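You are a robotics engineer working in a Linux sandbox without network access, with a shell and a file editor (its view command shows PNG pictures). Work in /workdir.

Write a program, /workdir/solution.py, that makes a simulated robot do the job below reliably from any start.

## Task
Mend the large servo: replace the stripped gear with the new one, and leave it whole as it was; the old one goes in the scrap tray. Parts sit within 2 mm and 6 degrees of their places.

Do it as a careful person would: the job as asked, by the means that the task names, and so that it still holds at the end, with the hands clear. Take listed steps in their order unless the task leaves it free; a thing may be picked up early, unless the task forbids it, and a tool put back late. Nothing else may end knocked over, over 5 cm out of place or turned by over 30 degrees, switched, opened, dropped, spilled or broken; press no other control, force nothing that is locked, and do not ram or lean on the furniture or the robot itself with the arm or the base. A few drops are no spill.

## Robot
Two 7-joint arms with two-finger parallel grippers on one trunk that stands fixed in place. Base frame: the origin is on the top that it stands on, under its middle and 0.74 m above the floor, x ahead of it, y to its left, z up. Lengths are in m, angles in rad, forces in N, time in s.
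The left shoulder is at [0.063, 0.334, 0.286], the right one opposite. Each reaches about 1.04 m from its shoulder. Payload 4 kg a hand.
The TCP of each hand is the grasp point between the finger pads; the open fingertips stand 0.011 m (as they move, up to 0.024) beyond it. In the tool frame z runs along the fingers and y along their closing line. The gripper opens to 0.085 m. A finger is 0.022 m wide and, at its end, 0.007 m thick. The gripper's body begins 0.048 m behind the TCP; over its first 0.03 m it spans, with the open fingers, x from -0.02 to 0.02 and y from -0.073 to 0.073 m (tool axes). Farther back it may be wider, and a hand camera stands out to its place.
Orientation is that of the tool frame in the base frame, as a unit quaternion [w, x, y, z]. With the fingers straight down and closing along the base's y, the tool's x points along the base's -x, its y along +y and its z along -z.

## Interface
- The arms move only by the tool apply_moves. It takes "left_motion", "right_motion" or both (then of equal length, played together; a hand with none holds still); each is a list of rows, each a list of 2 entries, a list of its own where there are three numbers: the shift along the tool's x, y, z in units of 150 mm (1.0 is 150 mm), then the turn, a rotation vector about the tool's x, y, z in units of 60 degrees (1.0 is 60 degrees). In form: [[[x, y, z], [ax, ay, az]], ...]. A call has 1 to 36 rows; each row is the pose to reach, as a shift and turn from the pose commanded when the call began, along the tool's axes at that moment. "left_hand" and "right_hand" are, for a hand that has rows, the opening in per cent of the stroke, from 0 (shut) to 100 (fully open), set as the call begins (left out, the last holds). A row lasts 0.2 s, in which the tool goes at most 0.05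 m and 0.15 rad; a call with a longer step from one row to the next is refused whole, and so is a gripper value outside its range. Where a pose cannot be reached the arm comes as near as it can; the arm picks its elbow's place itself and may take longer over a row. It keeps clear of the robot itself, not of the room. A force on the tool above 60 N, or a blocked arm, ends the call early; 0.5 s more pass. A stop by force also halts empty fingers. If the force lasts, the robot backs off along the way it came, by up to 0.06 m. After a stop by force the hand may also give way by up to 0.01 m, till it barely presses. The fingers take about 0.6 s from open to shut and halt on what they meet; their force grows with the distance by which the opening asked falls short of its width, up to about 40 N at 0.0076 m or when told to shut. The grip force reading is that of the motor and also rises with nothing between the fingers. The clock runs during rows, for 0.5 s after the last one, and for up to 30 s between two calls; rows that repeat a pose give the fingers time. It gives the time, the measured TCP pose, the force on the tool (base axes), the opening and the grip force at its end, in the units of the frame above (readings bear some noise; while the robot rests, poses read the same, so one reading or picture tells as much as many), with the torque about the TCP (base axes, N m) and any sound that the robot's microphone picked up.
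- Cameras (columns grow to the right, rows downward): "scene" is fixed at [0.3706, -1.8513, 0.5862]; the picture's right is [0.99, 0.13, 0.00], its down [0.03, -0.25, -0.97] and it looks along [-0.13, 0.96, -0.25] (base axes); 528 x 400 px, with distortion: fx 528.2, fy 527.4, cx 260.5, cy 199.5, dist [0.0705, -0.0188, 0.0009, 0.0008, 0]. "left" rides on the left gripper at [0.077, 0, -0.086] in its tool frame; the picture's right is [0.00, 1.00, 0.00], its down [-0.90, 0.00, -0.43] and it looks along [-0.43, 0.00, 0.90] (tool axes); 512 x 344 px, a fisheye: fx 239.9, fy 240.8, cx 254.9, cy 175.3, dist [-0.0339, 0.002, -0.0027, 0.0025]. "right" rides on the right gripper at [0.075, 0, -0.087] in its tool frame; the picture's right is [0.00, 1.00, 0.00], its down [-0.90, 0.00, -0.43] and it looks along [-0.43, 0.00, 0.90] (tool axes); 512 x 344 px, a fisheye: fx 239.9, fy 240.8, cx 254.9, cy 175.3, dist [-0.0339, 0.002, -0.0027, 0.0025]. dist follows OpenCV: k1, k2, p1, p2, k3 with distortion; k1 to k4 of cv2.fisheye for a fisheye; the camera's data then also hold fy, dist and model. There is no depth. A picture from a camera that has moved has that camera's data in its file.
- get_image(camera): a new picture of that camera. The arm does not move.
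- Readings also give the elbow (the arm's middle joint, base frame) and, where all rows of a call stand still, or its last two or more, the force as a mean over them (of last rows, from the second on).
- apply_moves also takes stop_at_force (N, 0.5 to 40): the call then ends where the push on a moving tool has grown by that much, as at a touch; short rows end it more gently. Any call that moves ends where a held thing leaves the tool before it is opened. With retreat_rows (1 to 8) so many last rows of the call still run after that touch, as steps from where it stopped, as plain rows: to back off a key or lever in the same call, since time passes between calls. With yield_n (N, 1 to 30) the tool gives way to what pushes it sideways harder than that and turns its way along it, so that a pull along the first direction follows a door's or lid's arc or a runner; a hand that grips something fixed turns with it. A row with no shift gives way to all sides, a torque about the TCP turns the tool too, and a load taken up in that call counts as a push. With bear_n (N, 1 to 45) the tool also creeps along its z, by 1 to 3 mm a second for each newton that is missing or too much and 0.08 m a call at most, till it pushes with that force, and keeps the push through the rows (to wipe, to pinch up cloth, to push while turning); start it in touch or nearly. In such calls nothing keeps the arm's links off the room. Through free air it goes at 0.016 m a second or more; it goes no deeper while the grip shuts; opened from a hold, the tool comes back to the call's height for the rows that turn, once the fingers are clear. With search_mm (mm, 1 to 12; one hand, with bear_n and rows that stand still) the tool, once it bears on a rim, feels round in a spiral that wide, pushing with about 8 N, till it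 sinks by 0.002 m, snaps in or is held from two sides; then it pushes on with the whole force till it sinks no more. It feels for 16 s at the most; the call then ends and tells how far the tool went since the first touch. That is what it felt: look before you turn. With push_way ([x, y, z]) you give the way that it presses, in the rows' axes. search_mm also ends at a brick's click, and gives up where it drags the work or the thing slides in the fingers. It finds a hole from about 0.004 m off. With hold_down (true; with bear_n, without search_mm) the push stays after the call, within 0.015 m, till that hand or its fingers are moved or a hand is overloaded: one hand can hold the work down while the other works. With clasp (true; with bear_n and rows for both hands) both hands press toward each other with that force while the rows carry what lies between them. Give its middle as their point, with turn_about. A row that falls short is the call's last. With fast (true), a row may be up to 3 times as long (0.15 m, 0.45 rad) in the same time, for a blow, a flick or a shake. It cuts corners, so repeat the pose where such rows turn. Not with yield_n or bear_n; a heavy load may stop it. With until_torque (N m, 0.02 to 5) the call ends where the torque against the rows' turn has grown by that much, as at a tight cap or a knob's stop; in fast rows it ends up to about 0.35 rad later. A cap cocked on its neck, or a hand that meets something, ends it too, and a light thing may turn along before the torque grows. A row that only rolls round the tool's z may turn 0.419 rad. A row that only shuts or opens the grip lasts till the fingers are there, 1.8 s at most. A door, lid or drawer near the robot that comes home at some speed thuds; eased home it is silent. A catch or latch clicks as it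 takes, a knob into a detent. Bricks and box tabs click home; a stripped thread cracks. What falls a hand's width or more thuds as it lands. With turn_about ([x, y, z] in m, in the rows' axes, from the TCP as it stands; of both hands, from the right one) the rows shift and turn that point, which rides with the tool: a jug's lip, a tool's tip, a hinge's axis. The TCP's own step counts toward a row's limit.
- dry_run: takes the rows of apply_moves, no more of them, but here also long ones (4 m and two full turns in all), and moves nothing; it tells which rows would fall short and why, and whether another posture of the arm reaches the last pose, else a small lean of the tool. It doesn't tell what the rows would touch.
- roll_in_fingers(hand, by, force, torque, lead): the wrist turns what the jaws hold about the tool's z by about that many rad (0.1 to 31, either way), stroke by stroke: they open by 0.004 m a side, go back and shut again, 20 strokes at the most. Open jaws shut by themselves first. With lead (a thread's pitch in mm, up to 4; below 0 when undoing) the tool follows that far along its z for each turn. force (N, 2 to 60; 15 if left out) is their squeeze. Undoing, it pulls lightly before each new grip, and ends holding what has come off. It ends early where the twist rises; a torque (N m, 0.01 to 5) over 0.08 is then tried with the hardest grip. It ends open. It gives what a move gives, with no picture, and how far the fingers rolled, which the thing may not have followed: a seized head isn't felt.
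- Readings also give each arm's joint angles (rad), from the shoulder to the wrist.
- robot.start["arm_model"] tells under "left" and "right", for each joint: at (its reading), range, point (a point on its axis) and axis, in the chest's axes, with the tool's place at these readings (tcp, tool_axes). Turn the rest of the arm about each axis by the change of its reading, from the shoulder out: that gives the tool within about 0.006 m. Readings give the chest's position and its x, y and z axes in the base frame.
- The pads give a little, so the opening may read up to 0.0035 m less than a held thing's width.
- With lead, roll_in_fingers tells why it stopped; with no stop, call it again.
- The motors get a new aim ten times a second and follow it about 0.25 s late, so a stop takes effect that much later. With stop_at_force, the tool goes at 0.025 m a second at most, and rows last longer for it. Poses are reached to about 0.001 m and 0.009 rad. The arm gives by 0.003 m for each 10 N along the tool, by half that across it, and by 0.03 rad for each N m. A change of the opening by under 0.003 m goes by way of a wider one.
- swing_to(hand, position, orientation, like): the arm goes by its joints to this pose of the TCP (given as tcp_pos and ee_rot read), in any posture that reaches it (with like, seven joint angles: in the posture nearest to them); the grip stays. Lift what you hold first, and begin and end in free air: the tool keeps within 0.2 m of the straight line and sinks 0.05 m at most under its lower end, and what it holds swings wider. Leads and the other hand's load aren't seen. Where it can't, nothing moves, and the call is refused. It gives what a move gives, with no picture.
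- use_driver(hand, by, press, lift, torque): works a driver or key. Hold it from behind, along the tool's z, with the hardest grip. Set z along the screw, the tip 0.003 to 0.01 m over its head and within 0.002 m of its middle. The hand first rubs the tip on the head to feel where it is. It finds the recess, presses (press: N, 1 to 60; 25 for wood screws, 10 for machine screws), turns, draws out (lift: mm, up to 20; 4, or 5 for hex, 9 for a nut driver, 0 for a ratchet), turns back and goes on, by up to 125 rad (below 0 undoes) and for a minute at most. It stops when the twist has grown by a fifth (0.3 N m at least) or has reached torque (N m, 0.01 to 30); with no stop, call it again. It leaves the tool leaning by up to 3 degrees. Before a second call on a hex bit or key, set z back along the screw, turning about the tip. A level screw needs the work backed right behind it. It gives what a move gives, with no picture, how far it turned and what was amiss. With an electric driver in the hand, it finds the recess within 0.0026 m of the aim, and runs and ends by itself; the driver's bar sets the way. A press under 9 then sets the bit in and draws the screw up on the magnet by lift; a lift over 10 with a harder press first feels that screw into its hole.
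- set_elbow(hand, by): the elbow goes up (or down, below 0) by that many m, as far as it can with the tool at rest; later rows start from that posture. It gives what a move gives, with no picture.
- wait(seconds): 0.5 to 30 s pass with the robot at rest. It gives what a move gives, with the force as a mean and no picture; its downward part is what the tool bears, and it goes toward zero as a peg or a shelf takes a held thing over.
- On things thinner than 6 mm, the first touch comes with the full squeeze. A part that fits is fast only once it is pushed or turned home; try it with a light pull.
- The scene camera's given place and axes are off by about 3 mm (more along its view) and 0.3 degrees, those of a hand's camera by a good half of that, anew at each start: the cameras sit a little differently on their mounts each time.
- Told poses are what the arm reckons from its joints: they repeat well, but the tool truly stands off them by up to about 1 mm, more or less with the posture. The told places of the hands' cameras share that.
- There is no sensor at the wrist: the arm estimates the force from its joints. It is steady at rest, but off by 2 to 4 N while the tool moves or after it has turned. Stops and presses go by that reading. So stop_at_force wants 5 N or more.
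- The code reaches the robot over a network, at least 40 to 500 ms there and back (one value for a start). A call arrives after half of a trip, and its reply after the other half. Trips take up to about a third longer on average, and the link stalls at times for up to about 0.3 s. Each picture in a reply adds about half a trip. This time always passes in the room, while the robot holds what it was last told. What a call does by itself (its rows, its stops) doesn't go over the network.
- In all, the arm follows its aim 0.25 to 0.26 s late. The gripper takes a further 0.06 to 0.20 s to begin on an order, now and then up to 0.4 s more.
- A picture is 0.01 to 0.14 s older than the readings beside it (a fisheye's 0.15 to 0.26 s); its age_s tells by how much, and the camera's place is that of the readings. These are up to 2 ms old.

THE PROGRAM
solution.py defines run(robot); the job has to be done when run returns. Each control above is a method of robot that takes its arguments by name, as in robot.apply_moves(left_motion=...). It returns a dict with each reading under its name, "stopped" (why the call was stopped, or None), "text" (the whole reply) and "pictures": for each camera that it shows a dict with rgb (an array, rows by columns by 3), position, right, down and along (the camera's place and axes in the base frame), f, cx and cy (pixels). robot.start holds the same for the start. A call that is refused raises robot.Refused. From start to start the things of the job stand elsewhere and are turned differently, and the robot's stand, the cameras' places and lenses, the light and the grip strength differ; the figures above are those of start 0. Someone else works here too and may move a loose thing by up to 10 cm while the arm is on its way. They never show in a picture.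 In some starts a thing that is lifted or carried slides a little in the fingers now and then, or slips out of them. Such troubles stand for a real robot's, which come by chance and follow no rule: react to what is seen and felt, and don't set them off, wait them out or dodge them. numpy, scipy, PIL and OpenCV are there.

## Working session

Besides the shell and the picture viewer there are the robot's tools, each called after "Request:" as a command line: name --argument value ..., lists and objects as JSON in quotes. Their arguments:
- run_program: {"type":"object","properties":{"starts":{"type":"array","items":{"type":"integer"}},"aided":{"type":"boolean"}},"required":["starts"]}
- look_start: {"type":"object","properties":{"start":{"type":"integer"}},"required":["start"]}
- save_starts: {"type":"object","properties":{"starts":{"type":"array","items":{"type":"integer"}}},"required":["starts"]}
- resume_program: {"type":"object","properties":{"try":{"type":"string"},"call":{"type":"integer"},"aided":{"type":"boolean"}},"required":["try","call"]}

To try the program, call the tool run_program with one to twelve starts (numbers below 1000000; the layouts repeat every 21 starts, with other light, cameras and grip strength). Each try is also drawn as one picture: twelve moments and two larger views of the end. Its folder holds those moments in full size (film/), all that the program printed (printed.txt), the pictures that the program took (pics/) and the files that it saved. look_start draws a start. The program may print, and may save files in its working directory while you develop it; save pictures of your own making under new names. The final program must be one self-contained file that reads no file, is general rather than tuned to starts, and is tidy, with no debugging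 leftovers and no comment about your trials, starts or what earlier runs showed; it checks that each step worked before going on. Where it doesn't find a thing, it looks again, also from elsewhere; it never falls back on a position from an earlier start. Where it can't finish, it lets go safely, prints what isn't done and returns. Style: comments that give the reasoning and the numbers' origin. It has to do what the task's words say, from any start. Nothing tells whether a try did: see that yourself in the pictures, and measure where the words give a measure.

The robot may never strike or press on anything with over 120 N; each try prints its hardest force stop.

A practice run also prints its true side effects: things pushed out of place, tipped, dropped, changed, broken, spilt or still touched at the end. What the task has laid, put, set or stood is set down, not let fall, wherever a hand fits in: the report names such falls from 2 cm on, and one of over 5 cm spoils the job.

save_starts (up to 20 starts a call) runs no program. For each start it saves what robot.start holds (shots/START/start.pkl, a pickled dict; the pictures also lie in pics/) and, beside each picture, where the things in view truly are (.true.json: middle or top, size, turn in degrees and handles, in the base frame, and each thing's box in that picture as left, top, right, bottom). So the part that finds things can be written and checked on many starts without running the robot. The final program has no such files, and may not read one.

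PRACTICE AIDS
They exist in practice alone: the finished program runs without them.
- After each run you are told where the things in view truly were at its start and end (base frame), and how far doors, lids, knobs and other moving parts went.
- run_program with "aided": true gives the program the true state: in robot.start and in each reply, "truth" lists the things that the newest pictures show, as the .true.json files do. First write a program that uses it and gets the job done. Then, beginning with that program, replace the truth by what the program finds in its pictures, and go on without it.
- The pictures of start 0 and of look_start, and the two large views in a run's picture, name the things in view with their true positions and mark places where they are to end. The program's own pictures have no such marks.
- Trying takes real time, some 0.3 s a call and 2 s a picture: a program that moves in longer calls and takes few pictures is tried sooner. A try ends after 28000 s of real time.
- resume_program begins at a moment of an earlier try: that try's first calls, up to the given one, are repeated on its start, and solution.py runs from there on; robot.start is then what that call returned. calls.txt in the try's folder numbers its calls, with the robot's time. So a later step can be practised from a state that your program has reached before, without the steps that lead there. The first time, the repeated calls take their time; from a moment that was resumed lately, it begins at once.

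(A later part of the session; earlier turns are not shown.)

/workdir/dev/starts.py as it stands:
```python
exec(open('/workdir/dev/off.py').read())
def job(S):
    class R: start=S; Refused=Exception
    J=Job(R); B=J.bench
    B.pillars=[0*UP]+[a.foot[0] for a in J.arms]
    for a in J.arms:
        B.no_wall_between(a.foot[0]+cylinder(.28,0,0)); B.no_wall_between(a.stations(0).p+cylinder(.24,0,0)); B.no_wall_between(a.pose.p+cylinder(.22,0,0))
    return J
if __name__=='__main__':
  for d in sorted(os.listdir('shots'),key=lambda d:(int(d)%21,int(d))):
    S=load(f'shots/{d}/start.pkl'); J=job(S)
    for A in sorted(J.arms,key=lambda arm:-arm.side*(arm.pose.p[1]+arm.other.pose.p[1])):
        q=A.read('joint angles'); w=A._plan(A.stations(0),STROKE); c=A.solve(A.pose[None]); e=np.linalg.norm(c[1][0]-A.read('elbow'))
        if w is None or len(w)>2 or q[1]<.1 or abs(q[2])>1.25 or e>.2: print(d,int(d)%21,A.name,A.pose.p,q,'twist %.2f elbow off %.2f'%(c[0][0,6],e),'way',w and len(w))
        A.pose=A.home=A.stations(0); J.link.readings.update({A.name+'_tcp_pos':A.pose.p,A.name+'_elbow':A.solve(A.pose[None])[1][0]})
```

```bash
cd /workdir && cat dev/p3*.py; cat dev/mk.sh dev/ed.py dev/x_debug.py dev/x_drop.py
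```

```text
# ======================================================================
# Seeing
# ======================================================================

# The green bench top in a picture in which white things come out grey. Each picture is
# scaled to this, which takes out the light's strength and the camera's colour cast.
BENCH_COLOUR = np.array([93.0, 118.0, 96.0], np.float32)


def ramp(value, zero, one):
    return np.clip((value - zero) / (one - zero), 0, 1)


def sample(image, pixels):
    """The image at these (..., 2) pixel places; 0 outside it."""
    grid = pixels.reshape(len(pixels), -1, 2).astype(np.float32)
    values = cv2.remap(image, grid, None, cv2.INTER_LINEAR)
    return values.reshape(pixels.shape[:-1] + image.shape[2:])


def disc(radius):
    """A round kernel with this radius in cells."""
    span = np.arange(-int(np.ceil(radius)), int(np.ceil(radius)) + 1)
    return (np.hypot(*np.meshgrid(span, span)) <= radius).astype(np.uint8)


def blot(image, pixels):
    cv2.fillConvexPoly(image, cv2.convexHull(np.round(pixels).astype(np.int32)), 0)


class View:
    """A hand camera's picture. mount is the correction of that camera's place, in the tool frame."""

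    def __init__(self, picture, tool, opening, mount, bare_points, pillars):
        self.picture, self.tool, self.mount = picture, tool, mount
        self.axes = np.array([picture["right"], picture["down"], picture["along"]], float)
        rgb = cv2.GaussianBlur(picture["rgb"].astype(np.float32), (0, 0), 0.7)
        self.seen = self._unhidden(opening, pillars)
        pixels = self.project(bare_points)
        bench = sample(rgb, pixels)[sample(self.seen, pixels) > 0.99] + 1
        if len(bench) > 20:
            # Some of these points are hidden behind things, and are less green for it.
            green = np.log(bench) @ [-0.5, 1, -0.5]
            rgb *= BENCH_COLOUR / np.median(bench[green > np.percentile(green, 80) - 0.08], axis=0)
        self.bright = rgb.mean(2) / BENCH_COLOUR.mean()
        # Ratios of the channels don't change in a shadow; the 6 keeps the grain of dark pixels down.
        red, green, blue = cv2.split(np.log(rgb + 6))
        self.red_green, self.green_blue = red - green, green - blue
        self._likeness = {}

    @property
    def position(self):
        return self.picture["position"] + self.tool.R @ self.mount

    def scale(self, point):
        """Pixels to a metre there."""
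        return self.picture["f"] / np.linalg.norm(point - self.position)

    def project(self, points):
        x, y, z = np.moveaxis((points - self.position) @ self.axes.T, -1, 0)
        aside = np.hypot(x, y) + 1e-9
        angle = np.minimum(np.arctan2(aside, z), 1.5)
        scale = angle * np.polyval(np.r_[self.picture["dist"][::-1], 1], angle ** 2) / aside
        return np.stack([self.picture["cx"] + self.picture["f"] * x * scale,
                         self.picture["cy"] + self.picture["fy"] * y * scale], -1)

    def _unhidden(self, opening, pillars):
        """1 where the picture shows the room: inside the lens's circle, and beside the fingers
        and the pillars (the trunk and the arms' feet, which are as grey as a gear)."""
        rows, columns = self.picture["rgb"].shape[:2]
        seen = np.zeros((rows, columns), np.float32)
        cv2.circle(seen, (round(self.picture["cx"]), round(self.picture["cy"])), columns // 2 - 6, 1, -1)
        half, tip = opening / 2, finger_reach(opening)
        pad = list(itertools.product((-0.011, 0.011), (half, half + 0.007), (tip - 0.001, tip - 0.04)))
        back = list(itertools.product((-0.008, 0.008), (half, half + 0.016), (tip - 0.006, tip - 0.04)))
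        links = [(x, y, z) for x in (-0.021, 0.021) for y, z in
                 ((half, tip - 0.04), (half + 0.034, tip - 0.046), (0.075, -0.06), (0.004, -0.07))]
        palm = list(itertools.product((-0.021, 0.021), (0, 0.04), (-0.046, -0.075)))
        for corners, side in itertools.product((pad, back, links, palm), (-1, 1)):
            blot(seen, self.project(self.tool.apply(np.multiply(corners, [1, side, 1]))))
        for a, b, radius in pillars:
            for centre in np.linspace(a, b, 2 + int(1.5 * np.linalg.norm(np.subtract(a, b)) / radius)):
                sight = unit(centre - self.position)
                if sight @ self.axes[2] > 0.2:
                    blot(seen, self.project(Pose(centre, turn(tip_over(sight))).apply(cylinder(2 * radius, 0, 0))))
        return cv2.erode(seen, disc(1))

    def past(self, things, level):
        """This view, less what these things hide of anything that lies at this height."""
        view = copy.copy(self)
        view.seen = self.seen.copy()
        for thing in things:
            for corners in map(thing.pose.apply, thing.pieces):
                if corners[:, 2].max() > level and (unit(corners - self.position) @ self.axes[2]).min() > 0.1:
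                    corners[:, 2] = np.maximum(corners[:, 2], level)
                    blot(view.seen, self.project(corners + 0.002 * unit(corners - corners.mean(0))))
        return view

    def likeness(self, colour):
        """From 0 to 1, how much each pixel looks like this colour. Each ramp lies halfway
        between the readings of that material and of the ones it has to be told from."""
        if colour not in self._likeness:
            rg, gb = self.red_green, self.green_blue
            green, warm = (gb - rg) / 2, rg + gb
            if colour == "bench":
                like = ramp(green, 0.08, 0.15) * ramp(np.abs(warm), 0.4, 0.3) * ramp(self.bright, 0.1, 0.2)
            elif colour == "steel":
                like = ramp(green, 0.16, 0.06) * ramp(warm, 0.55, 0.3) * ramp(warm, -0.45, -0.22)
            elif colour == "plain":     # the white and the grey plastic
                like = (ramp(green, 0.17, 0.09) * ramp(warm, 0.55, 0.35) * ramp(warm, -0.25, -0.08)
                        * ramp(self.bright, 0.1, 0.25))
            elif colour == "red":
                like = ramp(rg, 0.2, 0.6) * ramp(gb - 0.5 * rg, 0.25, 0.0)
            elif colour == "blue":
                like = ramp(warm, -0.25, -0.45) * ramp(gb, 0.0, -0.15)
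            else:   # the yellow plastic and the brass differ only in brightness
                like = ramp(gb, 0.35, 0.8) * ramp(rg - 0.5 * gb, 0.15, -0.05) * ramp(rg, -0.1, 0.05)
            self._likeness[colour] = like.astype(np.float32)
        return self._likeness[colour]

    def outline(self, thing, pose):
        """Points on the thing (base frame) that lie on its silhouette, about 2 pixels apart,
        their pixels, and the silhouette's outward normals there."""
        hulls = []
        for piece in thing.pieces:
            corners = pose.apply(piece)
            pixels = self.project(corners)
            order = cv2.convexHull(pixels.astype(np.float32), returnPoints=False)[:, 0]
            hulls.append((corners[order], pixels[order]))
        points, onward = [], []
        for corners, pixels in hulls:
            edges = np.roll(corners, -1, 0) - corners
            ends = np.r_[0, np.cumsum(np.linalg.norm(np.roll(pixels, -1, 0) - pixels, axis=1))]
            at = np.interp(np.arange(0.5, ends[-1], 2.0), ends, np.arange(len(ends)))
            edge = at.astype(int)
            here = corners[edge] + (at - edge)[:, None] * edges[edge]
            shown, spots = np.ones(len(here), bool), self.project(here)
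            for _, other in hulls:
                if other is not pixels:
                    outward = unit(np.roll(other, -1, 0) - other) @ [[0, -1], [1, 0]]
                    shown &= (spots @ outward.T - (other * outward).sum(1)).max(1) > 0.7
            points.append(here[shown])
            onward.append(edges[edge][shown])
        points, onward = np.vstack(points), np.vstack(onward)
        pixels = self.project(points)
        return points, pixels, unit(self.project(points + 0.01 * onward) - pixels) @ [[0, -1], [1, 0]]

    def edges(self, thing, pose, reach):
        """Where the thing's colour ends, within reach (m) of its silhouette: the points, how their
        pixels move outward per metre that they move, how far out the edge is, and how clear it is."""
        points, pixels, normals = self.outline(thing, pose)
        if not len(points):
            return points, points, np.zeros(0), np.zeros(0)
        span = np.ceil(reach * self.scale(pose.p)) + 3
        steps = np.arange(-span, span + 0.1, 0.5)
        across = pixels[:, None] + steps[:, None] * normals[:, None]
        drop = -ndimage.gaussian_filter1d(sample(self.likeness(thing.colour), across), 2.0, order=1, mode="nearest")
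        drop *= ndimage.minimum_filter1d(sample(self.seen, across), 5) > 0.99
        best = 1 + np.argmax((drop * (1 - 0.4 * (steps / span) ** 2))[:, 1:-1], axis=1)
        before, peak, after = (drop[np.arange(len(drop)), best + k] for k in (-1, 0, 1))
        out = steps[best] + 0.25 * np.clip((after - before) / np.maximum(2 * peak - before - after, 1e-6), -2, 2)
        # A full step in a picture blurred by a pixel falls by about 0.14 in half a pixel.
        clear = ramp(np.minimum(before, after), 0.03, 0.11) * (sample(self.seen, pixels) > 0.99)
        moves = np.stack([((self.project(points + 1e-4 * axis) - pixels) * normals).sum(1) / 1e-4
                          for axis in np.eye(3)], 1)
        return points, moves, out, clear

    def dot(self, thing, hole, pose, reach):
        """The clearest dot within reach (m) of where a hole should show, given like two edges."""
        def shade(pixels):
            return sample(self.bright, pixels) * (0.4 + 0.6 * sample(self.likeness(thing.colour), pixels))

        x, z, diameter, _ = hole
        point = pose.apply([x, 0, z])
        pixel = self.project(point)
        steps = np.arange(-1, 1.01, 0.1) * (reach * self.scale(point) + 1)
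        offsets = np.stack(np.meshgrid(steps, steps), -1).reshape(-1, 2)
        ring = self.project(pose.apply(cylinder(1.6 * diameter, z, z, x)[:24:2])) - pixel
        # A bore is a quarter to two thirds darker than all round it, which a shadow or a flank isn't.
        rim = shade(pixel + offsets[:, None] + ring).min(1)
        depth = 1 - shade(pixel + offsets[:, None] + 0.2 * ring).mean(1) / (rim + 0.01)
        best = np.argmax(depth)
        moves = (self.project(point + 1e-4 * np.eye(3)) - pixel).T / 1e-4
        return np.array([point, point]), moves, offsets[best], np.full(2, ramp(depth[best], 0.05, 0.22))

    def faces(self, hole, pose):
        """From 0 to 1, how well a hole shows; from over 60 degrees aside, or under 3 pixels wide, it doesn't."""
        x, z, diameter, way = hole
        point = pose.apply([x, 0, z])
        return (ramp(way * pose.axis @ unit(self.position - point), 0.5, 0.75)
                * ramp(diameter * self.scale(point), 3, 4.5) * sample(self.seen, self.project(point[None]))[0])

    def silhouette(self, pieces, pose):
        inside = np.zeros(self.seen.shape, np.uint8)
        for piece in pieces:
            pixels = self.project(pose.apply(piece))
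            pixels -= 0.5 * unit(pixels - pixels.mean(0))      # the filling adds half a pixel
            cv2.fillConvexPoly(inside, cv2.convexHull(np.round(16 * pixels).astype(np.int32)), 1, shift=4)
        return inside

    def agreement(self, thing, pose, roughly=False):
        """Overlap (0 to 1) of the silhouette with the thing's colour in and 4 mm round it,
        and the share of the silhouette that is in sight. Unless roughly, its holes count too."""
        inside, hub = self.silhouette(thing.pieces, pose), self.silhouette(thing.hubs, pose)
        rim = cv2.dilate(inside, disc(min(0.004 * self.scale(pose.p) + 1, 12))) - inside
        like = np.where(hub, inside, self.likeness(thing.colour)) * self.seen
        in_sight = (inside * self.seen).sum()
        overlap = (inside * like).sum() / (in_sight + (rim * like).sum() + 1)
        for hole in () if roughly else thing.holes:
            if weight := self.faces(hole, pose):
                overlap *= 1 + weight * (0.35 * self.dot(thing, hole, pose, 0.0005)[3][0] - 0.25)
        return overlap, in_sight / (inside.sum() + 1.0)


def agreement(views, thing, pose, roughly=False):
    overlap, in_sight = np.array([view.agreement(thing, pose, roughly) for view in views]).T
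    return overlap @ in_sight / max(in_sight.sum(), 0.3 * len(views))


def fit(views, members, pose, leeway, reach=0.008, axes=np.eye(3), mount=None):
    """Move a pose until the silhouettes of its members, (thing, pose in that frame), lie on
    the edges in the views.

    leeway: how far it may be off along and about the three axes (m, rad; 0 holds it fixed).
    mount: a camera's correction, which is then found too, in place.
    """
    leeway = np.r_[leeway, np.full(3, 0.0 if mount is None else 0.002), 0.5]
    pivot = members[0][1].apply(members[0][0].middle)
    total = np.zeros(10)       # in units of the leeway; the last is how far colours bleed outward, in pixels
    for within in np.geomspace(reach, 0.0012, 7):
        rows, misses, weights = [], [], []
        for view, (thing, offset) in itertools.product(views, members):
            # A dot counts as much as ten points on an edge, and doesn't bleed.
            clues = [(view.edges(thing, pose * offset, within), 1.0, 1.0)]
            clues += [(view.dot(thing, hole, pose * offset, within), 10 * weight, 0.0)
                      for hole in thing.holes if (weight := view.faces(hole, pose * offset))]
            for (points, moves, out, clear), weight, bleeds in clues:
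                out = out - bleeds * total[9] * leeway[9]
                own = -moves @ view.tool.R if view.mount is mount else 0 * moves
                rows.append(np.c_[moves @ axes, np.cross(points - pose.apply(pivot), moves) @ axes,
                                  own, np.full(len(out), bleeds)])
                misses.append(out)
                weights.append(weight * clear / (1 + (out / (0.4 + 0.3 * within * np.linalg.norm(moves, axis=1))) ** 2))
        rows, misses, weights = np.vstack(rows) * leeway, np.concatenate(misses), np.concatenate(weights)
        step = np.linalg.solve(rows.T @ (weights[:, None] * rows) + np.eye(10), rows.T @ (weights * misses) - total)
        step /= max(1.0, np.linalg.norm((step * leeway)[3:6]) / 0.3)
        total += step
        step *= leeway
        R = turn(axes @ step[3:6]) @ pose.R
        pose = Pose(pose.apply(pivot) + axes @ step[:3] - R @ pivot, R)
        if mount is not None:
            mount += step[6:9]
    return pose


ON_A_LEVEL = np.array([0.02, 0.02, 0.0, 0.0, 0.0, 0.5])
ANY_WAY = np.array([0.02, 0.02, 0.02, 0.5, 0.5, 0.5])


def fit_thing(views, thing, pose, leeway, **options):
    found = fit(views, [(thing, Pose([0, 0, 0]))], pose, leeway, **options)
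    if thing.round:     # a silhouette doesn't show its turn, so that stays as it was
        found.R = pose.R @ turn(tip_over(pose.R.T @ found.axis))
    return found
#!/bin/bash
cd /workdir
python3 - "$@" <<'P'
import sys,glob
fs=sorted(glob.glob('dev/p[0-9]_*.py'))+sys.argv[1:]
open('solution.py','w').write('\n\n\n'.join(open(f).read().strip('\n') for f in fs)+'\n')
P
python3 -c "import ast;ast.parse(open('/workdir/solution.py').read())"
import glob
def sub(n,a,b):
    f=glob.glob(f'/workdir/dev/{n}*.py')[0]; s=open(f).read(); assert s.count(a)==1,(f,s.count(a),a); open(f,'w').write(s.replace(a,b))
def between(n,a,z,b):
    f=glob.glob(f'/workdir/dev/{n}*.py')[0]; s=open(f).read(); i=s.index(a); j=s.index(z,i) if z else len(s); open(f,'w').write(s[:i]+b+s[j:])
import pickle as _pk, time as _tm, traceback as _tb, sys as _sys
_run=run
def run(robot):
    np.set_printoptions(precision=1,suppress=True,linewidth=250)
    F=open('log.txt','w'); V=[]; S=dict(n=0,truth={},t=0)
    def log(*a): print(f"[{S['n']} {S['t']:.0f}s]",*a,file=F,flush=True)
    globals()['log']=log
    class R:
        Refused=robot.Refused; start=robot.start
        def __getattr__(s,k):
            def call(**kw):
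                o=getattr(robot,k)(**kw); S['n']+=1; S['t']=o.get('time',S['t'])
                if k=='get_image': S['truth']={t['name']:t for t in o.get('truth') or []}; S['raw']=o.get('truth')
                if k=='set_elbow': log('   set_elbow',o[kw['hand']+'_joint angles'],o[kw['hand']+'_tcp_pos'],[t[:200] for t in o['text'].split('\n') if not t.startswith(('left','right','chest','time'))])
                return o
            return call
    def mm(p): return None if p is None else f"{p.p*1000} yaw {np.degrees(p.yaw):.1f} tilt {np.degrees(p.tilt):.1f}"
    def tru(n):
        t=S['truth'].get(n); return t and f"TRUE {t['centre']} z {t['foot_top_z']} yaw {t['yaw']} tilt {t['tilt']}"
    def hook(c,name,after=None,before=None):
        f=getattr(c,name)
        def g(s,*a,**k):
            if before: before(s,*a,**k)
            r=f(s,*a,**k)
            if after: after(r,s,*a,**k)
            return r
        setattr(c,name,g)
    def play(r,s,poses,opening=None,**o):
        fr=_sys._getframe(2); names=[]
        while fr and len(names)<3:
            if fr.f_code.co_name not in('g','_follow','travel_to_best'): names.append(fr.f_code.co_name)
            fr=fr.f_back
        e=np.linalg.norm(s.solve(s.measured[None])[1][0]-s.read('elbow'))
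        ex=[t[:70] for t in s.link.readings['text'].split('\n') if t.startswith(('heard','the ','stopped'))]
        log('   ',s.name[0],'<'.join(names),len(poses),mm(s.measured),'err',(s.measured.p-s.pose.p)*1000,'F',s.read('wrist_force'),f'w {s.width*1000:.1f} elb {e*1000:.0f}','q',' '.join('%.2f'%q for q in s.read('joint angles')[[1,2,4,5,6]]),*ex)
    hook(Arm,'_play',play)
    hook(Trouble,'__init__',before=lambda s,*a: log('TROUBLE',*a, '|', [t[:200] for t in J[0].link.readings['text'].split('\n') if not t.startswith(('left','right','chest','time'))]))
    J=[]; hook(Job,'__init__',lambda r,s,*a: J.append(s))
    def look(v,s,arm):
        P=dict(v.picture); P.update(tcp=v.tool.p,R=v.tool.R,w=arm.width,arm=arm.name,truth=S.get('raw'),mount=arm.mount,call=S['n'],part=arm.part and arm.part.name,held=arm.part and (arm.held.p,arm.held.R),
            poses={t.name:(t.pose.p,t.pose.R) for t in s.bench.things if t.pose is not None}); V.append(P)
        log('  look',len(V)-1,arm.name,*( ['holding',mm(arm.measured*arm.held),tru(arm.part.name)] if arm.part else []))
    hook(Scout,'look',look)
    BF=globals().setdefault('_BF',best_fit); cnt=[0]
    def bf(v,t,*a,**k):
        r=BF(v,t,*a,**k); cnt[0]=cnt[0]+1 if len(a)>3 else 0
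        if len(a)<3 or cnt[0]==3: log('  best_fit',t.name,mm(r),f'match {agreement(v,t,r):.2f}',tru(t.name))
        return r
    globals()['best_fit']=bf
    hook(Scout,'confirm',lambda r,s,v,t,*a,**k: log('  confirm',t.name,r,mm(t.pose),'match %.2f sight %.2f'%s.unhidden(s.views[-1:],t,(t.pose or t.last_pose).apply(t.middle)[2])[0].agreement(t,t.pose or t.last_pose),tru(t.name)))
    hook(Scout,'sees_gear_in',lambda r,s,t: log('  in_tray',r,tru('stripped gear')))
    RW=globals().setdefault('_RW',roundabout_way)
    def rw(a,b,c):
        t=_tm.process_time(); r=RW(a,b,c); log('  roundabout',r and len(r),f'{_tm.process_time()-t:.1f}s',a*100,b*100); return r
    globals()['roundabout_way']=rw
    hook(Arm,'_plan',lambda r,s,g,o: min(g.p[2],s.pose.p[2])<TALLEST<max(g.p[2],s.pose.p[2]) and log('  cross',r and (len(r)==3 and r[1][2]==max(r[0][2],r[2][2])),s.name,s.pose.p*1000,g.p*1000))
    hook(Arm,'refuses',lambda r,s,p: r and log('  refuses',mm(p),s.link.readings['text'][24:130]))
    hook(Scout,'find_servo',lambda r,s,t,*a: log('servo',mm(t.pose),tru('gear cover')))
    hook(Scout,'calibrate',lambda r,s,arm,t,*a: log('calibrated',arm.name,arm.mount*1000,mm(t.pose),tru('gear cover')))
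    hook(Scout,'find_part',lambda r,s,t,*a,**k: log('found',t.name,mm(t.pose),tru(t.name)))
    hook(Job,'persist',before=lambda s,f,*p: log('STEP',f.__name__,*[q.name for q in p],f'cpu {_tm.process_time():.0f}'))
    hook(Job,'look_over',lambda r,s: log('  look_over',['%.2f'%agreement(s.scout.views[-1:],p,s.seat(p)) for p in s.parts[:2]],'pops',s.link.pops,'snaps',s.link.snaps,[(t['name'],t['centre'],t['foot_top_z'],t['tilt']) for t in S['raw'] or [] if t['name'] in [p.name for p in s.parts]]))
    hook(Job,'insert',before=lambda s,a,p,g,*r: (s.scout.look(a),log('  insert',p.name,mm(g))))
    try: globals().get('_test',_run)(R())
    except BaseException: log(_tb.format_exc()); print(_tb.format_exc()[-600:])
    finally:
        log('END',f'cpu {_tm.process_time():.0f}'); _pk.dump(V,open('views.pkl','wb'))
def _test(robot):
    # test build only: let go of the part once per step, somewhere on its way
    rng=np.random.default_rng(int(abs(robot.start['pictures']['left']['f'])*1e6)%2**31)
    St=dict(armed=False)
    pers=Job.persist; fol=Arm._follow
    def persist(s,step,*p):
        St['armed']=bool(p); return pers(s,step,*p)
    def follow(s,poses,opening=None):
        if St['armed'] and s.part is not None and _sys._getframe(1).f_code.co_name=='travel' and len(poses)>3:
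            St['armed']=False
            k=int(np.clip(rng.uniform(-.1,1.1)*(len(poses)-2),0,len(poses)-2))
            if s.part.name=='stripped gear': k//=2
            if k: fol(s,poses[:k])
            part,s.part=s.part,None; log('DROP',part.name,k,len(poses),(s.measured*s.held).p*1000)
            fol(s,poses[k:k+3],s.width+.008); s.part=part
            s.set_fingers(0)
        return fol(s,poses,opening)
    Job.persist=persist; Arm._follow=follow
    _run(robot)
```

```bash
cd /workdir && cat dev/pl.py dev/pm.py dev/cov.py; cat runs/036_start6316/printed.txt; echo ------; cat runs/036_start6321/printed.txt; ls runs/036_start6316 | head -20
```

```text
"""pl.py run [from] : list pictures with time and approx TCP"""
import json,glob,sys,numpy as np
r=glob.glob(f'runs/{sys.argv[1]}')[0]; a=int(sys.argv[2]) if len(sys.argv)>2 else 1; z=int(sys.argv[3]) if len(sys.argv)>3 else 9999
G=[l.split() for l in open(r+'/calls.txt') if 'get_image' in l]
fs=[f for f in sorted(glob.glob(r+'/pics/*.json')) if 'true' not in f and '/000_' not in f]
for f,g in zip(fs,G):
    n=f.split('/')[-1]
    if not a<=int(n[:3])<=z: continue
    c=json.load(open(f)); al,dn=np.array(c['along']),np.array(c['down']); X=-.43*al-.9*dn; Z=.9*al-.43*dn
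    p=c['position']-.076*X+.087*Z
    print(f"{n[:5]} {float(g[1]):.0f}s ({p[0]*1e3:.0f},{p[1]*1e3:.0f},{p[2]*1e3:.0f}) y{np.degrees(np.arctan2(X[1],X[0])):.0f} l{np.degrees(np.arccos(min(1,-Z[2]/np.linalg.norm(Z)))):.0f}",end='; ')
print()
"""pm.py run out x y z half n... : crops round a point"""
import sys,glob,json,numpy as np
from PIL import Image, ImageDraw
def proj(c,p):
    v=np.array([c['right'],c['down'],c['along']])@(np.array(p)-c['position']); a=np.hypot(*v[:2]); t=np.arctan2(a,v[2])
    s=t*np.polyval(np.r_[c['dist'][::-1],1],t*t)/a
    return c['cx']+c['f']*v[0]*s, c['cy']+c['fy']*v[1]*s, np.linalg.norm(v)
r=glob.glob(f'runs/{sys.argv[1]}')[0]; p=[float(x) for x in sys.argv[3:6]]; half=float(sys.argv[6]); ns=sys.argv[7:]
w,h=(300,300) if half else (384,258); W=Image.new('RGB',(min(4,len(ns))*w,((len(ns)+3)//4)*h))
for i,n in enumerate(ns):
    f=glob.glob(f'{r}/pics/{int(n):03d}_*.png')[0]; im=Image.open(f)
    if half:
        u,v,d=proj(json.load(open(f[:-3]+'json')),p); k=240*half/d; im=im.crop((int(u-k),int(v-k),int(u+k),int(v+k)))
    im=im.resize((w,h),Image.LANCZOS); ImageDraw.Draw(im).text((3,3),n,fill='yellow'); W.paste(im,((i%4)*w,(i//4)*h))
W.save(sys.argv[2])
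__name__='x'
exec(open('/workdir/dev/starts.py').read())
for d,p,yaw in ((8,(.127,.03),-90),(1,(.177,.03),-90),(12,(.127,.08),-90),(0,(.123,-.23),90),(2,(.173,.52),90)):
    J=job(load(f'shots/{d}/start.pkl')); B=J.bench; B.carved[:]=0; B.indoors[:]=True
    J.servo.pose=Pose([*p,0],turn_z(np.radians(yaw)))
    for a in J.arms: a.home=a.stations(30)
    G=upright_grasps(J.cover); T=J.seat(J.cover)*G
    for a in J.arms:
      for op in(.056,.046,.042):
        e=J.effort_at_seat(a,J.cover,T,op); r=a.room(T,op)
        k=[i for i in np.argsort(e)[:7] if np.isfinite(e[i])]
        if k: print(d,a.name,op,' | '.join(f'x{G.p[i,0]*1000:+.0f} y{np.degrees(G[i].yaw):.0f} l{np.degrees(np.arcsin(G.axis[i,0])):+.0f} e{e[i]:.1f} r{r[i]*1000:.0f}' for i in k))
Trying again: the output gear slipped out of the fingers.
Trying again: the output gear slipped out of the fingers.
Trying again: the gear cover slipped out of the fingers.
Trying again: the fingers met something on their way to the gear cover.
Trying again: the fingers met something on their way to the gear cover.
Trying again: the fingers met something on their way to the gear cover.
Trying again: the fingers met something on their way to the gear cover.
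Trying again: the fingers met something on their way to the gear cover.
Trying again: the fingers met something on their way to the gear cover.
Trying again: the fingers met something on their way to the gear cover.
Trying again: the fingers met something on their way to the gear cover.
Trying again: the fingers met something on their way to the gear cover.
Trying again: the fingers met something on their way to the gear cover.
Trying again: the fingers met something on their way to the gear cover.
Not done: fitting the gear cover (the fingers met something on their way to the gear cover).
Not done: fitting the drive wheel.
Not done: pressing all home.
Not done: looking the servo over.
Not done: putting the stripped gear in the tray.
------
Trying again: the drive wheel slipped out of the fingers.
Trying again: the new gear is no longer where it was.
Trying again: neither hand can get at the new gear.
Trying again: neither hand can get at the new gear.
Trying again: neither hand can get at the new gear.
Trying again: the arm fell short of a pose.
Trying again: the arm fell short of a pose.
Trying again: neither hand can get at the new gear.
Trying again: neither hand can get at the new gear.
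Trying again: neither hand can get at the new gear.
Trying again: neither hand can get at the new gear.
Trying again: the output gear slipped out of the fingers.
Trying again: neither hand can get at the output gear.
Trying again: neither hand can get at the output gear.
Trying again: neither hand can get at the output gear.
Trying again: neither hand can get at the output gear.
Not done: fitting the output gear (the output gear is nowhere to be seen).
Not done: fitting the gear cover.
Not done: fitting the drive wheel.
Not done: pressing all home.
Not done: looking the servo over.
Not done: putting the stripped gear in the tray.
calls.txt
film
film.png
pics
printed.txt
solution.py
```

```bash
cd /workdir && cat dev/fake.py
```

```text
"""Offline stand-in robot: python3 dev/fake.py [slip|move] layouts..."""
import sys,os,json,glob,pickle,time
os.environ['OMP_NUM_THREADS']='1'; os.environ['OPENBLAS_NUM_THREADS']='1'
exec(open('/workdir/dev/off.py').read()); cv2.setNumThreads(1)
exec(compile(open('/workdir/dev/x_debug.py').read(),'/workdir/dev/x_debug.py','exec'))
from cam import project,rays
def layout(n):
    T={}
    def add(L):
        for t in L:
            if t['name']=='scrap' and 'top' in t: t=dict(t,name='scrap tray',centre=t['top'],foot_top_z=[0,.024],size=[.1,.08,.024])
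            if 'centre' in t: T.setdefault((t['name'],round(t['centre'][0],2),round(t['centre'][1],2)),t)
    for f in glob.glob(f'/workdir/shots/{n}/pics/*.true.json'): add(json.load(open(f))['things'])
    for f in glob.glob(f'/workdir/runs/008_start{105+n}/views.pkl'):
        for P in load(f): add(P['truth'])
    return list(T.values())
COL={'drive wheel':(200,170,30),'gear cover':(140,40,30),'output gear':(150,120,30),'stripped gear':(95,93,88),'new gear':(190,190,185),'servo':(45,70,110),'scrap tray':(140,140,140)}
class Fake:
    class Refused(Exception): pass
    def __init__(s,n,mode):
        s.rng=np.random.default_rng(n); n%=21; s.mode=mode
        s.start=load(f'/workdir/shots/{n}/start.pkl'); s.st=dict(s.start); s.t=0; L=layout(n); T={t['name']:t for t in L}
        s.A={k:Arm(Link(s),k,None) for k in('left','right')}; s.w={k:STROKE for k in s.A}; s.hold={k:None for k in s.A}; s.err={k:s.rng.normal(0,.002,3) for k in s.A}
        s.parts=make_parts(); s.servo=make_servo(); s.tray=make_tray(); c=T['gear cover']
        s.servo.pose=Pose(c['centre'][:2]+[0],turn_z(np.radians(c['yaw']))); s.tray.pose=tpose(T['scrap tray'],0)
        for p in s.parts[:4]: p.pose=s.servo.pose*p.seat
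        g=T['new gear']; d=np.array(g['centre'])-(T['gear holder']['centre'] if n==12 else s.servo.pose.p); az=np.arctan2(d[1],d[0]) if n==12 else np.pi
        R=turn_z(az)@turn_y(np.radians(g['tilt'])); s.parts[4].pose=Pose(g['centre']-R[:,2]*.008,R)
        s.other=[]
        for t in L:
            a,b,h=t['size']; P=tpose(t,0)
            if t['name'] in('leaflet','position card'): s.other.append((P.apply(np.vstack([box(a,b,0,0),box(a,0,h,h)+[0,b*.25,0]])),(170,170,170)))
            elif t['name'] not in COL: s.other.append((P.apply(box(a,b,0,.012 if 'holder' in t['name'] else h)),(150,100,60)))
        if 'leaflet' not in T: s.other.append((s.servo.pose.apply(np.vstack([box(.42,.19,0,0),box(.42,0,.265,.265)+[0,.05,0]])+[-.05,.29,0]),(170,170,170)))
        for a,b,r in TRUNK[1:]: s.other.append((np.vstack([np.array(e)+cylinder(2*r,-r,r) for e in (a,np.array(a)+(np.array(b)-a)*(.25 if b[2]>.5 else 1))]),(40,40,50)))
        s.other+=[(cylinder(.1,0,.05),(110,110,110))]+[(cylinder(.092,z,z+.04)+a.foot[0],(130,130,130)) for a in s.A.values() for z in np.arange(0,.28,.04)]
        s.ray={}; s.carries=0; s.when=s.rng.integers(0,9); s.moved=False
    def get_image(s,camera):
        P=dict(s.start['pictures'][camera]); T0=Arm(Link(s),camera,None).pose; T=s.A[camera].pose; D=T*T0.inverse()
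        if camera not in s.ray: s.ray[camera]=rays(P,np.dstack(np.meshgrid(np.arange(512),np.arange(344)))).astype(np.float32)
        P['position']=D.apply(P['position'])
        for k in('right','down','along'): P[k]=D.R@P[k]
        Q=dict(P,position=P['position']+T.R@s.err[camera]); d=s.ray[camera]@D.R.T
        X=s.servo.pose.inverse().apply(Q['position']+d*(-Q['position'][2]/np.minimum(d[...,2:],-1e-3)))
        im=np.where(((X[...,0]<.7)&(X[...,0]>-1.6)&(X[...,1]>-.243)&(X[...,1]<.47))[...,None],np.uint8([93,118,96]),np.uint8([90,70,50]))
        items=list(s.other)+[(t.pose.apply(p),COL[t.name] if t is not s.servo or i<3 else (30,30,30)) for t in(*s.parts,s.servo,s.tray) for i,p in enumerate(t.pieces[:5])]
        items=[(a,c,a[:,2].max()-(.03 if c==COL['scrap tray'] else 0)) for a,c in items]
        for t in s.parts:
            for x,z,dd,way in t._holes:
                if way*t.pose.axis@(Q['position']-t.pose.p)>0: items.append((t.pose.apply(cylinder(dd,z,z,x)),tuple(int(.3*c) for c in COL[t.name]),t.pose.apply(t.corners)[:,2].max()+1e-5))
        for pts,c,_ in sorted(items,key=lambda e:e[2]):
            if (unit(pts-Q['position'])@Q['along']).max()>.45: cv2.fillConvexPoly(im,cv2.convexHull(np.round(project(Q,pts)*16).astype(np.int32)),c,shift=4)
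        P['rgb']=im
        return dict(text='',pictures={camera:P},truth=[dict(name=t.name,centre=t.pose.p.round(3).tolist(),foot_top_z='',yaw=round(np.degrees(t.pose.yaw)),tilt=round(np.degrees(t.pose.tilt))) for t in(*s.parts,s.tray)])
    def dry_run(s,**k): return dict(text="")
    def set_elbow(s,**k): return dict(s.st,text='')
    def floor(s,p):
        q=s.tray.pose.inverse().apply(p.place); return .004 if abs(q[0])<.045 and abs(q[1])<.035 else 0
    def gap(s,p):
        seat=s.servo.pose*p.seat; off=np.linalg.norm((p.pose.p-seat.p)[:2])
        return p.pose.p[2]-seat.p[2]-(p.engages if off>.0012 and p.pose.p[2]>seat.p[2]+p.engages-.0021 else 0) if off<.01 else lowest(p,p.pose)-s.floor(p)
    def settle(s,p):
        seat=s.servo.pose*p.seat
        if np.linalg.norm(p.pose.p-seat.p)<.004: p.pose=Pose(seat.p,p.pose.R); return
        from scipy.spatial import ConvexHull
        E=ConvexHull(p.corners).equations; com=p.middle+[0,0,.001]; dist=-(E[:,:3]@com+E[:,3]); ok=[((com+e[:3]*d)@E[:,:3].T+E[:,3]).max()<1e-6 for e,d in zip(E,dist)]
        N=(E[ok,:3]@p.pose.R.T); n=N[np.argmin(N[:,2])]; p.pose=resting(p,np.r_[p.place[:2],s.floor(p)],turn(-tip_over(-n))@p.pose.R)
    def apply_moves(s,**k):
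        n='left' if 'left_motion' in k else 'right'; A=s.A[n]; P0=A.pose; stop=None; text=''; H=s.hold[n]
        if n+'_hand' in k:
            w=k[n+'_hand']/100*STROKE
            if H and w>s.w[n]: 
                if s.gap(H[0])>.019: print('!! FALL',H[0].name)
                s.settle(H[0]); H=s.hold[n]=None
            if not H and w<s.w[n]:
                for p in s.parts:
                    pts=np.vstack([c[:len(c)//2]*f+c[len(c)//2:]*(1-f) if len(c)>8 else np.array(list(itertools.product(*np.linspace(c.min(0),c.max(0),7).T))) for c in p.pieces for f in np.linspace(0,1,5)]); q=(P0.inverse()*p.pose).apply(pts)
                    q=q[(abs(q[:,0])<.011)&(q[:,2]<finger_reach(p.grip))&(q[:,2]>-.014)&(abs(q[:,1])<s.w[n]/2)]
                    if len(q) and np.ptp(q[:,1])>w: w=np.ptp(q[:,1]); H=s.hold[n]=[p,(P0.inverse()*p.pose).shifted([0,-(q[:,1].max()+q[:,1].min())/2,0]),s.carries==s.when and s.mode=='slip']
                s.carries+=bool(H)
                if H and H[0].snaps and H[0].pose.p[2]>.04: text='heard: pop'
            if not H or w>0: s.w[n]=w
        last=P0
        for r in k[n+'_motion']:
            T=P0*Pose(np.array(r[0])*.15,turn(np.array(r[1])*np.pi/3)); s.t+=.2
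            if np.linalg.norm(T.p-last.p)>.0501 or np.linalg.norm(turn_of(T.R@last.R.T))>.1501: raise s.Refused('step')
            last=A.pose=T
            sp=hand_spheres(s.w[n]); c=s.servo.pose.inverse().apply(T.apply(sp[:,:3]))
            if (c[:,0]+sp[:,3]).max()>.7 or (c[:,1]+sp[:,3]).max()>.475: print('!! WALL',n,T.p)
            if s.mode=='move' and not s.moved and s.carries>=s.when:
                for t in(*s.parts[:3],s.parts[4],s.tray):
                    if t.pose.p[2]<.02 and not(H and H[0] is t) and .08<np.linalg.norm(T.p-t.place)<.12 and np.linalg.norm(P0.p-t.place)>.12 and not s.moved and not s.floor(s.parts[3]):
                        for _ in range(200):
                            q=t.pose.p+np.r_[s.rng.uniform(-.07,.07,2),0]; obs=np.vstack([o[0] for o in s.other]+[o[0].mean(0) for o in s.other]+[o.pose.apply(o.corners) for o in(*s.parts,s.servo,s.tray) if o is not t])
                            if np.linalg.norm((obs-q)[:,:2],axis=1).min()>t.radius+.03: t.pose=resting(t,q*[1,1,0],turn_z(t.pose.yaw+s.rng.normal(0,.3))); s.moved=True; log('!! MOVED',t.name,q); break
            if H:
                p=H[0]; p.pose=T*H[1]
                if H[2] and np.linalg.norm((p.place-s.servo.pose.p)[:2])>.1 and s.gap(p)>.02:
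                    p.pose=Pose(p.pose.p,Rotation.random(random_state=s.rng).as_matrix()); s.settle(p); log('!! SLIP',p.name,p.pose.p*1000,np.degrees(p.pose.tilt)); print('slip',p.name,round(np.degrees(p.pose.tilt)),end=' '); H=s.hold[n]=None; s.w[n]=0; stop='left the tool'; break
                if 'search_mm' in k:
                    d=(s.servo.pose*p.seat).p-p.pose.p; stop='sank'
                    if np.linalg.norm(d[:2])<.004: A.pose=T.shifted(d); text='heard: snap'*p.snaps
                elif 'stop_at_force' in k and s.gap(p)<0: A.pose=T.raised(-s.gap(p)); stop="on the row's line"; text='heard: snap' if p.snaps and abs((A.pose*H[1]).p[2]-p.seat.p[2])<1e-4 else ''
                p.pose=A.pose*H[1]
                if stop: break
            elif 'stop_at_force' in k and s.w[n]<.002:
                tip=T.apply([0,0,.024]); top=max([0]+[c[:,2].max() for p in s.parts for c in map(p.pose.apply,p.pieces) if cv2.pointPolygonTest(cv2.convexHull(c[:,:2].astype(np.float32)),tuple(tip[:2].tolist()),False)>0])
                if tip[2]<top: A.pose=T.raised(top-tip[2]); stop="on the row's line"; break
        s.t+=.7; q,e,_=A.solve(A.pose[None]); s.st=dict(s.st); old=s.st[n+'_joint angles'][6]
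        s.st.update({n+'_tcp_pos':A.pose.p,n+'_ee_rot':np.roll(Rotation.from_matrix(A.pose.R).as_quat(),1),n+'_grip_width':s.w[n],n+'_joint angles':q[0],n+'_elbow':e[0],'stopped':stop,'text':text,'time':s.t})
        return s.st
def one(a):
    n,mode=a; os.makedirs(f'/tmp/fake/{n}',exist_ok=True); os.chdir(f'/tmp/fake/{n}')
    import io,contextlib; out=io.StringIO(); t=time.process_time()
    with contextlib.redirect_stdout(out):
        r=Fake(n,mode); run(r)
    ok=all(np.linalg.norm(p.pose.p-(r.servo.pose*p.seat).p)<.002 and p.pose.tilt<.1 for p in r.parts if p is not r.parts[3]) and r.floor(r.parts[3])>0 and abs(wrap(r.parts[1].pose.yaw-r.servo.pose.yaw))<.1
    return f"{n}({n%21}) {'OK' if ok else 'FAIL'} {r.t:.0f}s cpu {time.process_time()-t:.0f} pics {len(load('views.pkl'))} carries {r.carries} "+out.getvalue().replace('Trying again: ','').replace('\n',' ').replace('The servo is mended, and the stripped gear lies in the scrap tray.','Done')[:170]+('' if ok else ' || '+(out.getvalue()+'Not done').split('Not done')[1][:100].strip())
if __name__=='__main__':
    a=sys.argv[1:]; mode=a.pop(0) if not a[0].isdigit() else None
    from multiprocessing import Pool
    for r in Pool(2,maxtasksperchild=1).imap(one,[(int(n),mode) for n in a]): print(r,flush=True)
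```

```bash
cd /workdir && python3 dev/pl.py 036_start6316 1 | fold -w 240 | tail -12; echo; python3 dev/pl.py 036_start6321 1 | fold -w 240; cat dev/starts.py | head -30; cat dev/off.py
```

```text
156_r 210s (165,160,83) y-15 l0; 171_r 232s (179,-81,93) y45 l0; 182_r 246s (125,13,144) y-0 l0; 186_r 251s (126,12,144) y120 l0; 190_r 257s (126,13,144) y-150 l0; 194_r 261s (127,12,155) y-150 l0; 197_r 263s (160,-91,95) y-150 l0; 200_r 26
7s (160,-91,95) y120 l0; 203_r 271s (159,-91,95) y30 l0; 207_r 277s (178,-107,74) y-42 l34; 226_r 307s (80,140,155) y-120 l0; 229_r 309s (80,135,95) y-120 l0; 232_r 313s (81,134,95) y150 l0; 235_r 317s (80,134,95) y60 l0; 240_r 324s (58,133
,90) y17 l4; 250_r 340s (180,140,155) y30 l0; 254_r 342s (199,129,95) y30 l0; 258_r 347s (201,129,95) y150 l0; 263_r 355s (199,130,95) y-60 l0; 267_r 361s (220,118,78) y-23 l26; 284_r 389s (81,120,155) y-120 l0; 288_r 392s (75,120,95) y-120
 l0; 291_r 395s (76,119,95) y150 l0; 294_r 399s (74,119,95) y60 l0; 298_r 405s (53,123,90) y14 l6; 312_r 426s (120,160,155) y30 l0; 315_r 428s (124,159,96) y30 l0; 319_r 433s (125,161,95) y-60 l0; 325_r 443s (126,159,95) y150 l0; 330_r 448s
 (121,159,93) y157 l0; 343_r 469s (241,90,82) y90 l10; 353_r 483s (125,29,141) y30 l0; 357_r 488s (126,29,141) y150 l0; 361_r 493s (126,30,141) y-150 l0; 366_r 502s (197,58,82) y84 l10; 373_r 510s (195,47,156) y90 l0; 376_r 512s (190,49,95)
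 y150 l0; 380_r 517s (189,49,96) y30 l0; 384_r 523s (189,50,95) y-60 l0; 389_r 532s (197,69,81) y85 l20; 396_r 540s (195,47,155) y90 l0; 400_r 544s (195,49,96) y150 l0; 404_r 549s (194,49,96) y30 l0; 409_r 554s (194,50,96) y-60 l0; 413_r 56
4s (197,80,81) y85 l20; 420_r 571s (195,47,155) y90 l0; 424_r 575s (196,49,96) y150 l0; 428_r 580s (194,49,96) y30 l0; 432_r 584s (194,50,95) y-60 l0; 436_r 594s (197,69,81) y85 l20; 443_r 601s (195,47,155) y90 l0; 446_r 604s (195,49,95) y1
50 l0; 450_r 609s (194,49,95) y30 l0; 453_r 613s (194,50,95) y-60 l0; 458_r 622s (196,70,82) y85 l10; 465_r 629s (194,47,155) y90 l0; 468_r 632s (190,50,95) y150 l0; 472_r 637s (189,49,95) y30 l0; 475_r 641s (189,50,95) y-60 l0; 480_r 651s 
(195,58,82) y85 l10; 487_r 658s (194,47,156) y90 l0; 490_r 661s (189,49,95) y150 l0; 494_r 666s (189,49,95) y30 l0; 498_r 671s (189,50,95) y-60 l0; 503_r 684s (197,80,81) y85 l20; 511_r 691s (194,46,155) y90 l0; 514_r 694s (195,49,95) y150 
l0; 518_r 699s (194,49,95) y30 l0; 521_r 703s (194,50,95) y-60 l0; 525_r 713s (197,80,81) y85 l20; 532_r 720s (194,46,155) y90 l0; 536_r 723s (190,49,95) y150 l0; 540_r 728s (189,49,95) y30 l0; 544_r 733s (189,50,95) y-60 l0; 548_r 744s (19
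7,70,82) y85 l10; 555_r 751s (194,47,156) y90 l0; 558_r 754s (190,49,95) y150 l0; 562_r 759s (189,49,95) y30 l0; 566_r 763s (189,50,96) y-60 l0; 570_r 772s (197,80,81) y85 l20; 577_r 779s (194,47,155) y90 l0; 580_r 782s (189,49,95) y150 l0;
 584_r 787s (188,49,96) y30 l0; 587_r 791s (189,50,95) y-60 l0; 591_r 801s (196,70,83) y85 l10; 

007_r 14s (420,-330,320) y-0 l0; 008_l 14s (419,329,321) y0 l0; 010_l 18s (419,329,321) y0 l0; 011_r 18s (267,-36,320) y55 l0; 017_r 30s (154,-677,320) y-75 l0; 018_l 30s (267,35,321) y-55 l0; 022_l 35s (179,-315,259) y-0 l14; 028_l 45s (11
5,-218,191) y120 l14; 034_l 53s (195,-231,150) y-90 l0; 037_l 58s (185,-232,150) y-180 l0; 044_l 68s (142,-222,148) y30 l14; 048_l 71s (260,-111,145) y30 l0; 053_l 77s (260,-110,145) y-90 l0; 058_l 84s (106,-165,95) y150 l0; 064_l 94s (69,-
155,141) y0 l0; 069_l 100s (70,-175,204) y-90 l14; 075_l 110s (123,-216,158) y15 l0; 090_l 132s (219,-240,155) y30 l0; 095_l 136s (215,-241,95) y60 l0; 100_l 142s (214,-240,95) y-60 l0; 103_l 146s (215,-240,95) y-150 l0; 107_l 154s (124,-21
6,133) y-90 l20; 124_l 182s (124,-216,145) y15 l0; 139_l 206s (124,-234,136) y75 l10; 147_l 218s (263,-113,88) y45 l10; 154_l 229s (263,-113,126) y30 l0; 158_l 233s (263,-112,126) y-60 l0; 161_l 238s (70,-203,85) y13 l23; 164_l 241s (93,-21
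9,153) y30 l14; 168_l 244s (38,-194,137) y30 l14; 172_l 251s (91,-192,122) y-120 l14; 178_l 260s (90,-208,137) y120 l14; 181_l 266s (88,-211,197) y120 l14; 184_l 269s (95,-213,93) y120 l14; 189_l 275s (91,-186,122) y-120 l14; 193_l 282s (38
,-189,137) y30 l14; 197_l 288s (35,-198,197) y30 l14; 202_l 298s (86,-192,122) y-120 l14; 207_l 304s (91,-217,93) y120 l14; 210_l 308s (164,-270,84) y-180 l35; 213_l 317s (89,-212,197) y120 l14; 217_l 320s (90,-212,93) y120 l14; 221_l 326s 
(85,-187,122) y-120 l14; 231_l 340s (37,-197,197) y-150 l14; 234_l 343s (86,-192,122) y-120 l14; 238_l 349s (91,-218,93) y120 l14; 243_l 356s (148,-209,84) y-150 l34; 246_l 366s (88,-212,197) y120 l15; 249_l 368s (91,-213,93) y120 l14; 253_
l 374s (86,-187,121) y-120 l14; 258_l 381s (84,-202,136) y-60 l15; 261_l 389s (60,-203,153) y-30 l15; 264_l 394s (91,-192,122) y-120 l14; 270_l 401s (82,-193,204) y120 l14; 273_l 406s (158,-270,176) y180 l34; 276_l 414s (87,-212,197) y120 l
15; 279_l 416s (91,-213,93) y120 l15; 284_l 423s (86,-187,121) y-120 l14; 288_l 431s (-25,-228,301) y-30 l15; 291_l 436s (50,-196,197) y-30 l15; 296_l 443s (91,-192,121) y-120 l14; 301_l 450s (81,-193,205) y120 l14; 304_l 453s (-19,-233,301
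) y150 l15; 314_r 477s (48,-232,72) y112 l42; 333_l 516s (142,-89,84) y-76 l10; 350_l 546s (60,-120,93) y-14 l0; 359_l 561s (134,-198,143) y60 l14; 362_l 565s (71,-186,145) y-30 l0; 367_l 573s (89,-155,145) y-150 l0; 371_l 575s (90,-154,156
) y-150 l0; 374_l 578s (155,5,96) y-180 l0; 378_l 584s (111,-23,137) y-60 l14; 381_l 589s (102,-72,137) y-150 l14; 385_l 594s (100,-180,156) y-180 l0; 388_l 598s (36,-95,141) y-120 l0; 392_l 604s (9,-122,96) y30 l0; 399_l 616s (19,-86,205) 
y150 l14; 402_l 623s (44,-91,156) y-120 l0; 405_l 625s (31,-90,141) y-120 l0; 408_l 629s (49,-101,122) y150 l15; 412_l 635s (40,-76,94) y-90 l14; 416_l 641s (23,-83,156) y-120 l0; 419_l 643s (31,-90,141) y-120 l0; 422_l 647s (49,-101,122) y
150 l14; 426_l 654s (46,-48,137) y-60 l14; 429_l 661s (-2,-109,156) y30 l0; 432_l 666s (-9,-83,137) y-60 l14; 435_l 670s (11,-115,211) y-150 l0; 440_l 677s (7,-126,137) y0 l14; 443_l 683s (-7,-77,153) y-60 l14; 446_l 685s (-9,-88,138) y-60 
l14; 449_l 690s (10,-122,96) y30 l0; 454_l 700s (9,-130,137) y-180 l14; 458_l 710s (164,34,96) y0 l0; 463_l 716s (226,0,96) y-120 l0; 468_l 726s (165,34,96) y60 l0; 471_l 731s (189,64,96) y90 l0; 475_l 737s (154,125,96) y-30 l0; 479_l 743s 
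(86,125,141) y-150 l0; 484_l 752s (-49,-101,201) y-150 l0; 488_l 759s (10,85,156) y-60 l0; 491_l 763s (288,165,96) y0 l0; 494_l 767s (279,165,96) y-90 l0; 497_l 771s (329,165,94) y-180 l14; 501_l 780s (251,-345,95) y-180 l0; 506_l 789s (209
,-335,94) y30 l14; 510_l 792s (202,-328,93) y60 l14; 513_l 796s (144,-0,97) y-30 l0; 516_l 801s (216,-18,94) y60 l14; 521_l 810s (206,-35,96) y-120 l0; 524_l 813s (101,-100,156) y-150 l0; 527_l 816s (100,50,156) y-150 l0; 530_l 818s (131,-5
1,141) y-150 l0; 533_l 823s (119,-33,206) y-60 l14; 536_l 827s (95,9,141) y30 l0; 553_l 866s (-14,-190,201) y-30 l0; 557_l 870s (-21,-150,204) y-0 l14; 562_l 879s (9,-174,121) y-150 l14; 567_l 886s (-71,-220,310) y-60 l0; 577_r 907s (-199,-
629,96) y-180 l0; 581_r 914s (-200,-629,96) y-0 l0; 584_r 919s (-200,-580,93) y-90 l14; 603_l 956s (66,100,95) y-150 l0; 606_l 960s (136,100,95) y150 l0; 610_l 966s (71,92,95) y-60 l0; 614_l 974s (160,-215,155) y-60 l0; 619_l 980s (19,178,1
53) y-90 l14; 623_l 986s (346,204,96) y180 l0; 627_l 992s (284,170,96) y-60 l0; 632_l 1000s (309,265,95) y30 l0; 637_l 1009s (-55,-117,190) y-120 l14; 642_l 1018s (-35,-211,302) y0 l15; 649_l 1030s (-73,-151,311) y150 l0; 
exec(open('/workdir/dev/off.py').read())
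def job(S):
    class R: start=S; Refused=Exception
    J=Job(R); B=J.bench
    B.pillars=[0*UP]+[a.foot[0] for a in J.arms]
    for a in J.arms:
        B.no_wall_between(a.foot[0]+cylinder(.28,0,0)); B.no_wall_between(a.stations(0).p+cylinder(.24,0,0)); B.no_wall_between(a.pose.p+cylinder(.22,0,0))
    return J
if __name__=='__main__':
  for d in sorted(os.listdir('shots'),key=lambda d:(int(d)%21,int(d))):
    S=load(f'shots/{d}/start.pkl'); J=job(S)
    for A in sorted(J.arms,key=lambda arm:-arm.side*(arm.pose.p[1]+arm.other.pose.p[1])):
        q=A.read('joint angles'); w=A._plan(A.stations(0),STROKE); c=A.solve(A.pose[None]); e=np.linalg.norm(c[1][0]-A.read('elbow'))
        if w is None or len(w)>2 or q[1]<.1 or abs(q[2])>1.25 or e>.2: print(d,int(d)%21,A.name,A.pose.p,q,'twist %.2f elbow off %.2f'%(c[0][0,6],e),'way',w and len(w))
        A.pose=A.home=A.stations(0); J.link.readings.update({A.name+'_tcp_pos':A.pose.p,A.name+'_elbow':A.solve(A.pose[None])[1][0]})
import sys,glob,pickle,os
sys.path.insert(0,'/workdir/dev')
from cam import load,save,ticks
for f in sorted(glob.glob('/workdir/dev/p[0-9]_*.py')): exec(compile(open(f).read(),f,'exec'))
np.set_printoptions(precision=2,suppress=True,linewidth=200)
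BARE=np.array([(x,y,0) for x in np.arange(.0,.33,.02) for y in np.arange(-.45,.65,.02)])
def mkview(P,mount=None):
    v=View(P,Pose(P['tcp'],P['R']),P['w'],P.get('mount',np.zeros(3)) if mount is None else mount,P.get('bare',BARE),TRUNK+[((.06,s*.33,0),(.06,s*.33,.286),.05) for s in (1,-1)]); v.T={t['name']:t for t in P.get('truth') or []}; return v
def tpose(t,th): return Pose([t['centre'][0],t['centre'][1],t['foot_top_z'][0]],turn_z(np.radians(t['yaw'])))
def crop(v,c,things=(),half=50,sc=4,img=None):
    o=np.round(v.project(np.array(c))).astype(int)-half
    im=v.picture['rgb'] if img is None else np.repeat((img*255).astype(np.uint8)[...,None],3,2)
    im=(im*(.6+.4*v.seen[...,None])+(1-v.seen[...,None])*[0,0,50]).astype(np.uint8)
    im=cv2.warpAffine(im,np.array([[sc,0,-(o[0]-.5)*sc-.5],[0,sc,-(o[1]-.5)*sc-.5]]),(int(2*half*sc),int(2*half*sc)),flags=cv2.INTER_CUBIC)
    for th,pose in things:
        for p in v.outline(th,pose)[1]: cv2.circle(im,tuple(np.round((p-o+.5)*sc-.5).astype(int).tolist()),1,(255,0,255),-1)
    return im
```

```bash
cd /workdir && python3 dev/pm.py 036_start6321 /tmp/a.png 0.07 -0.235 0.005 0.07 161 164 168 172 184 189 207 314 && python3 dev/pm.py 036_start6321 /tmp/b.png -0.023 -0.05 0.005 0.06 392 405 412 419 432 440 449 454
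```

```text
(no output)
```

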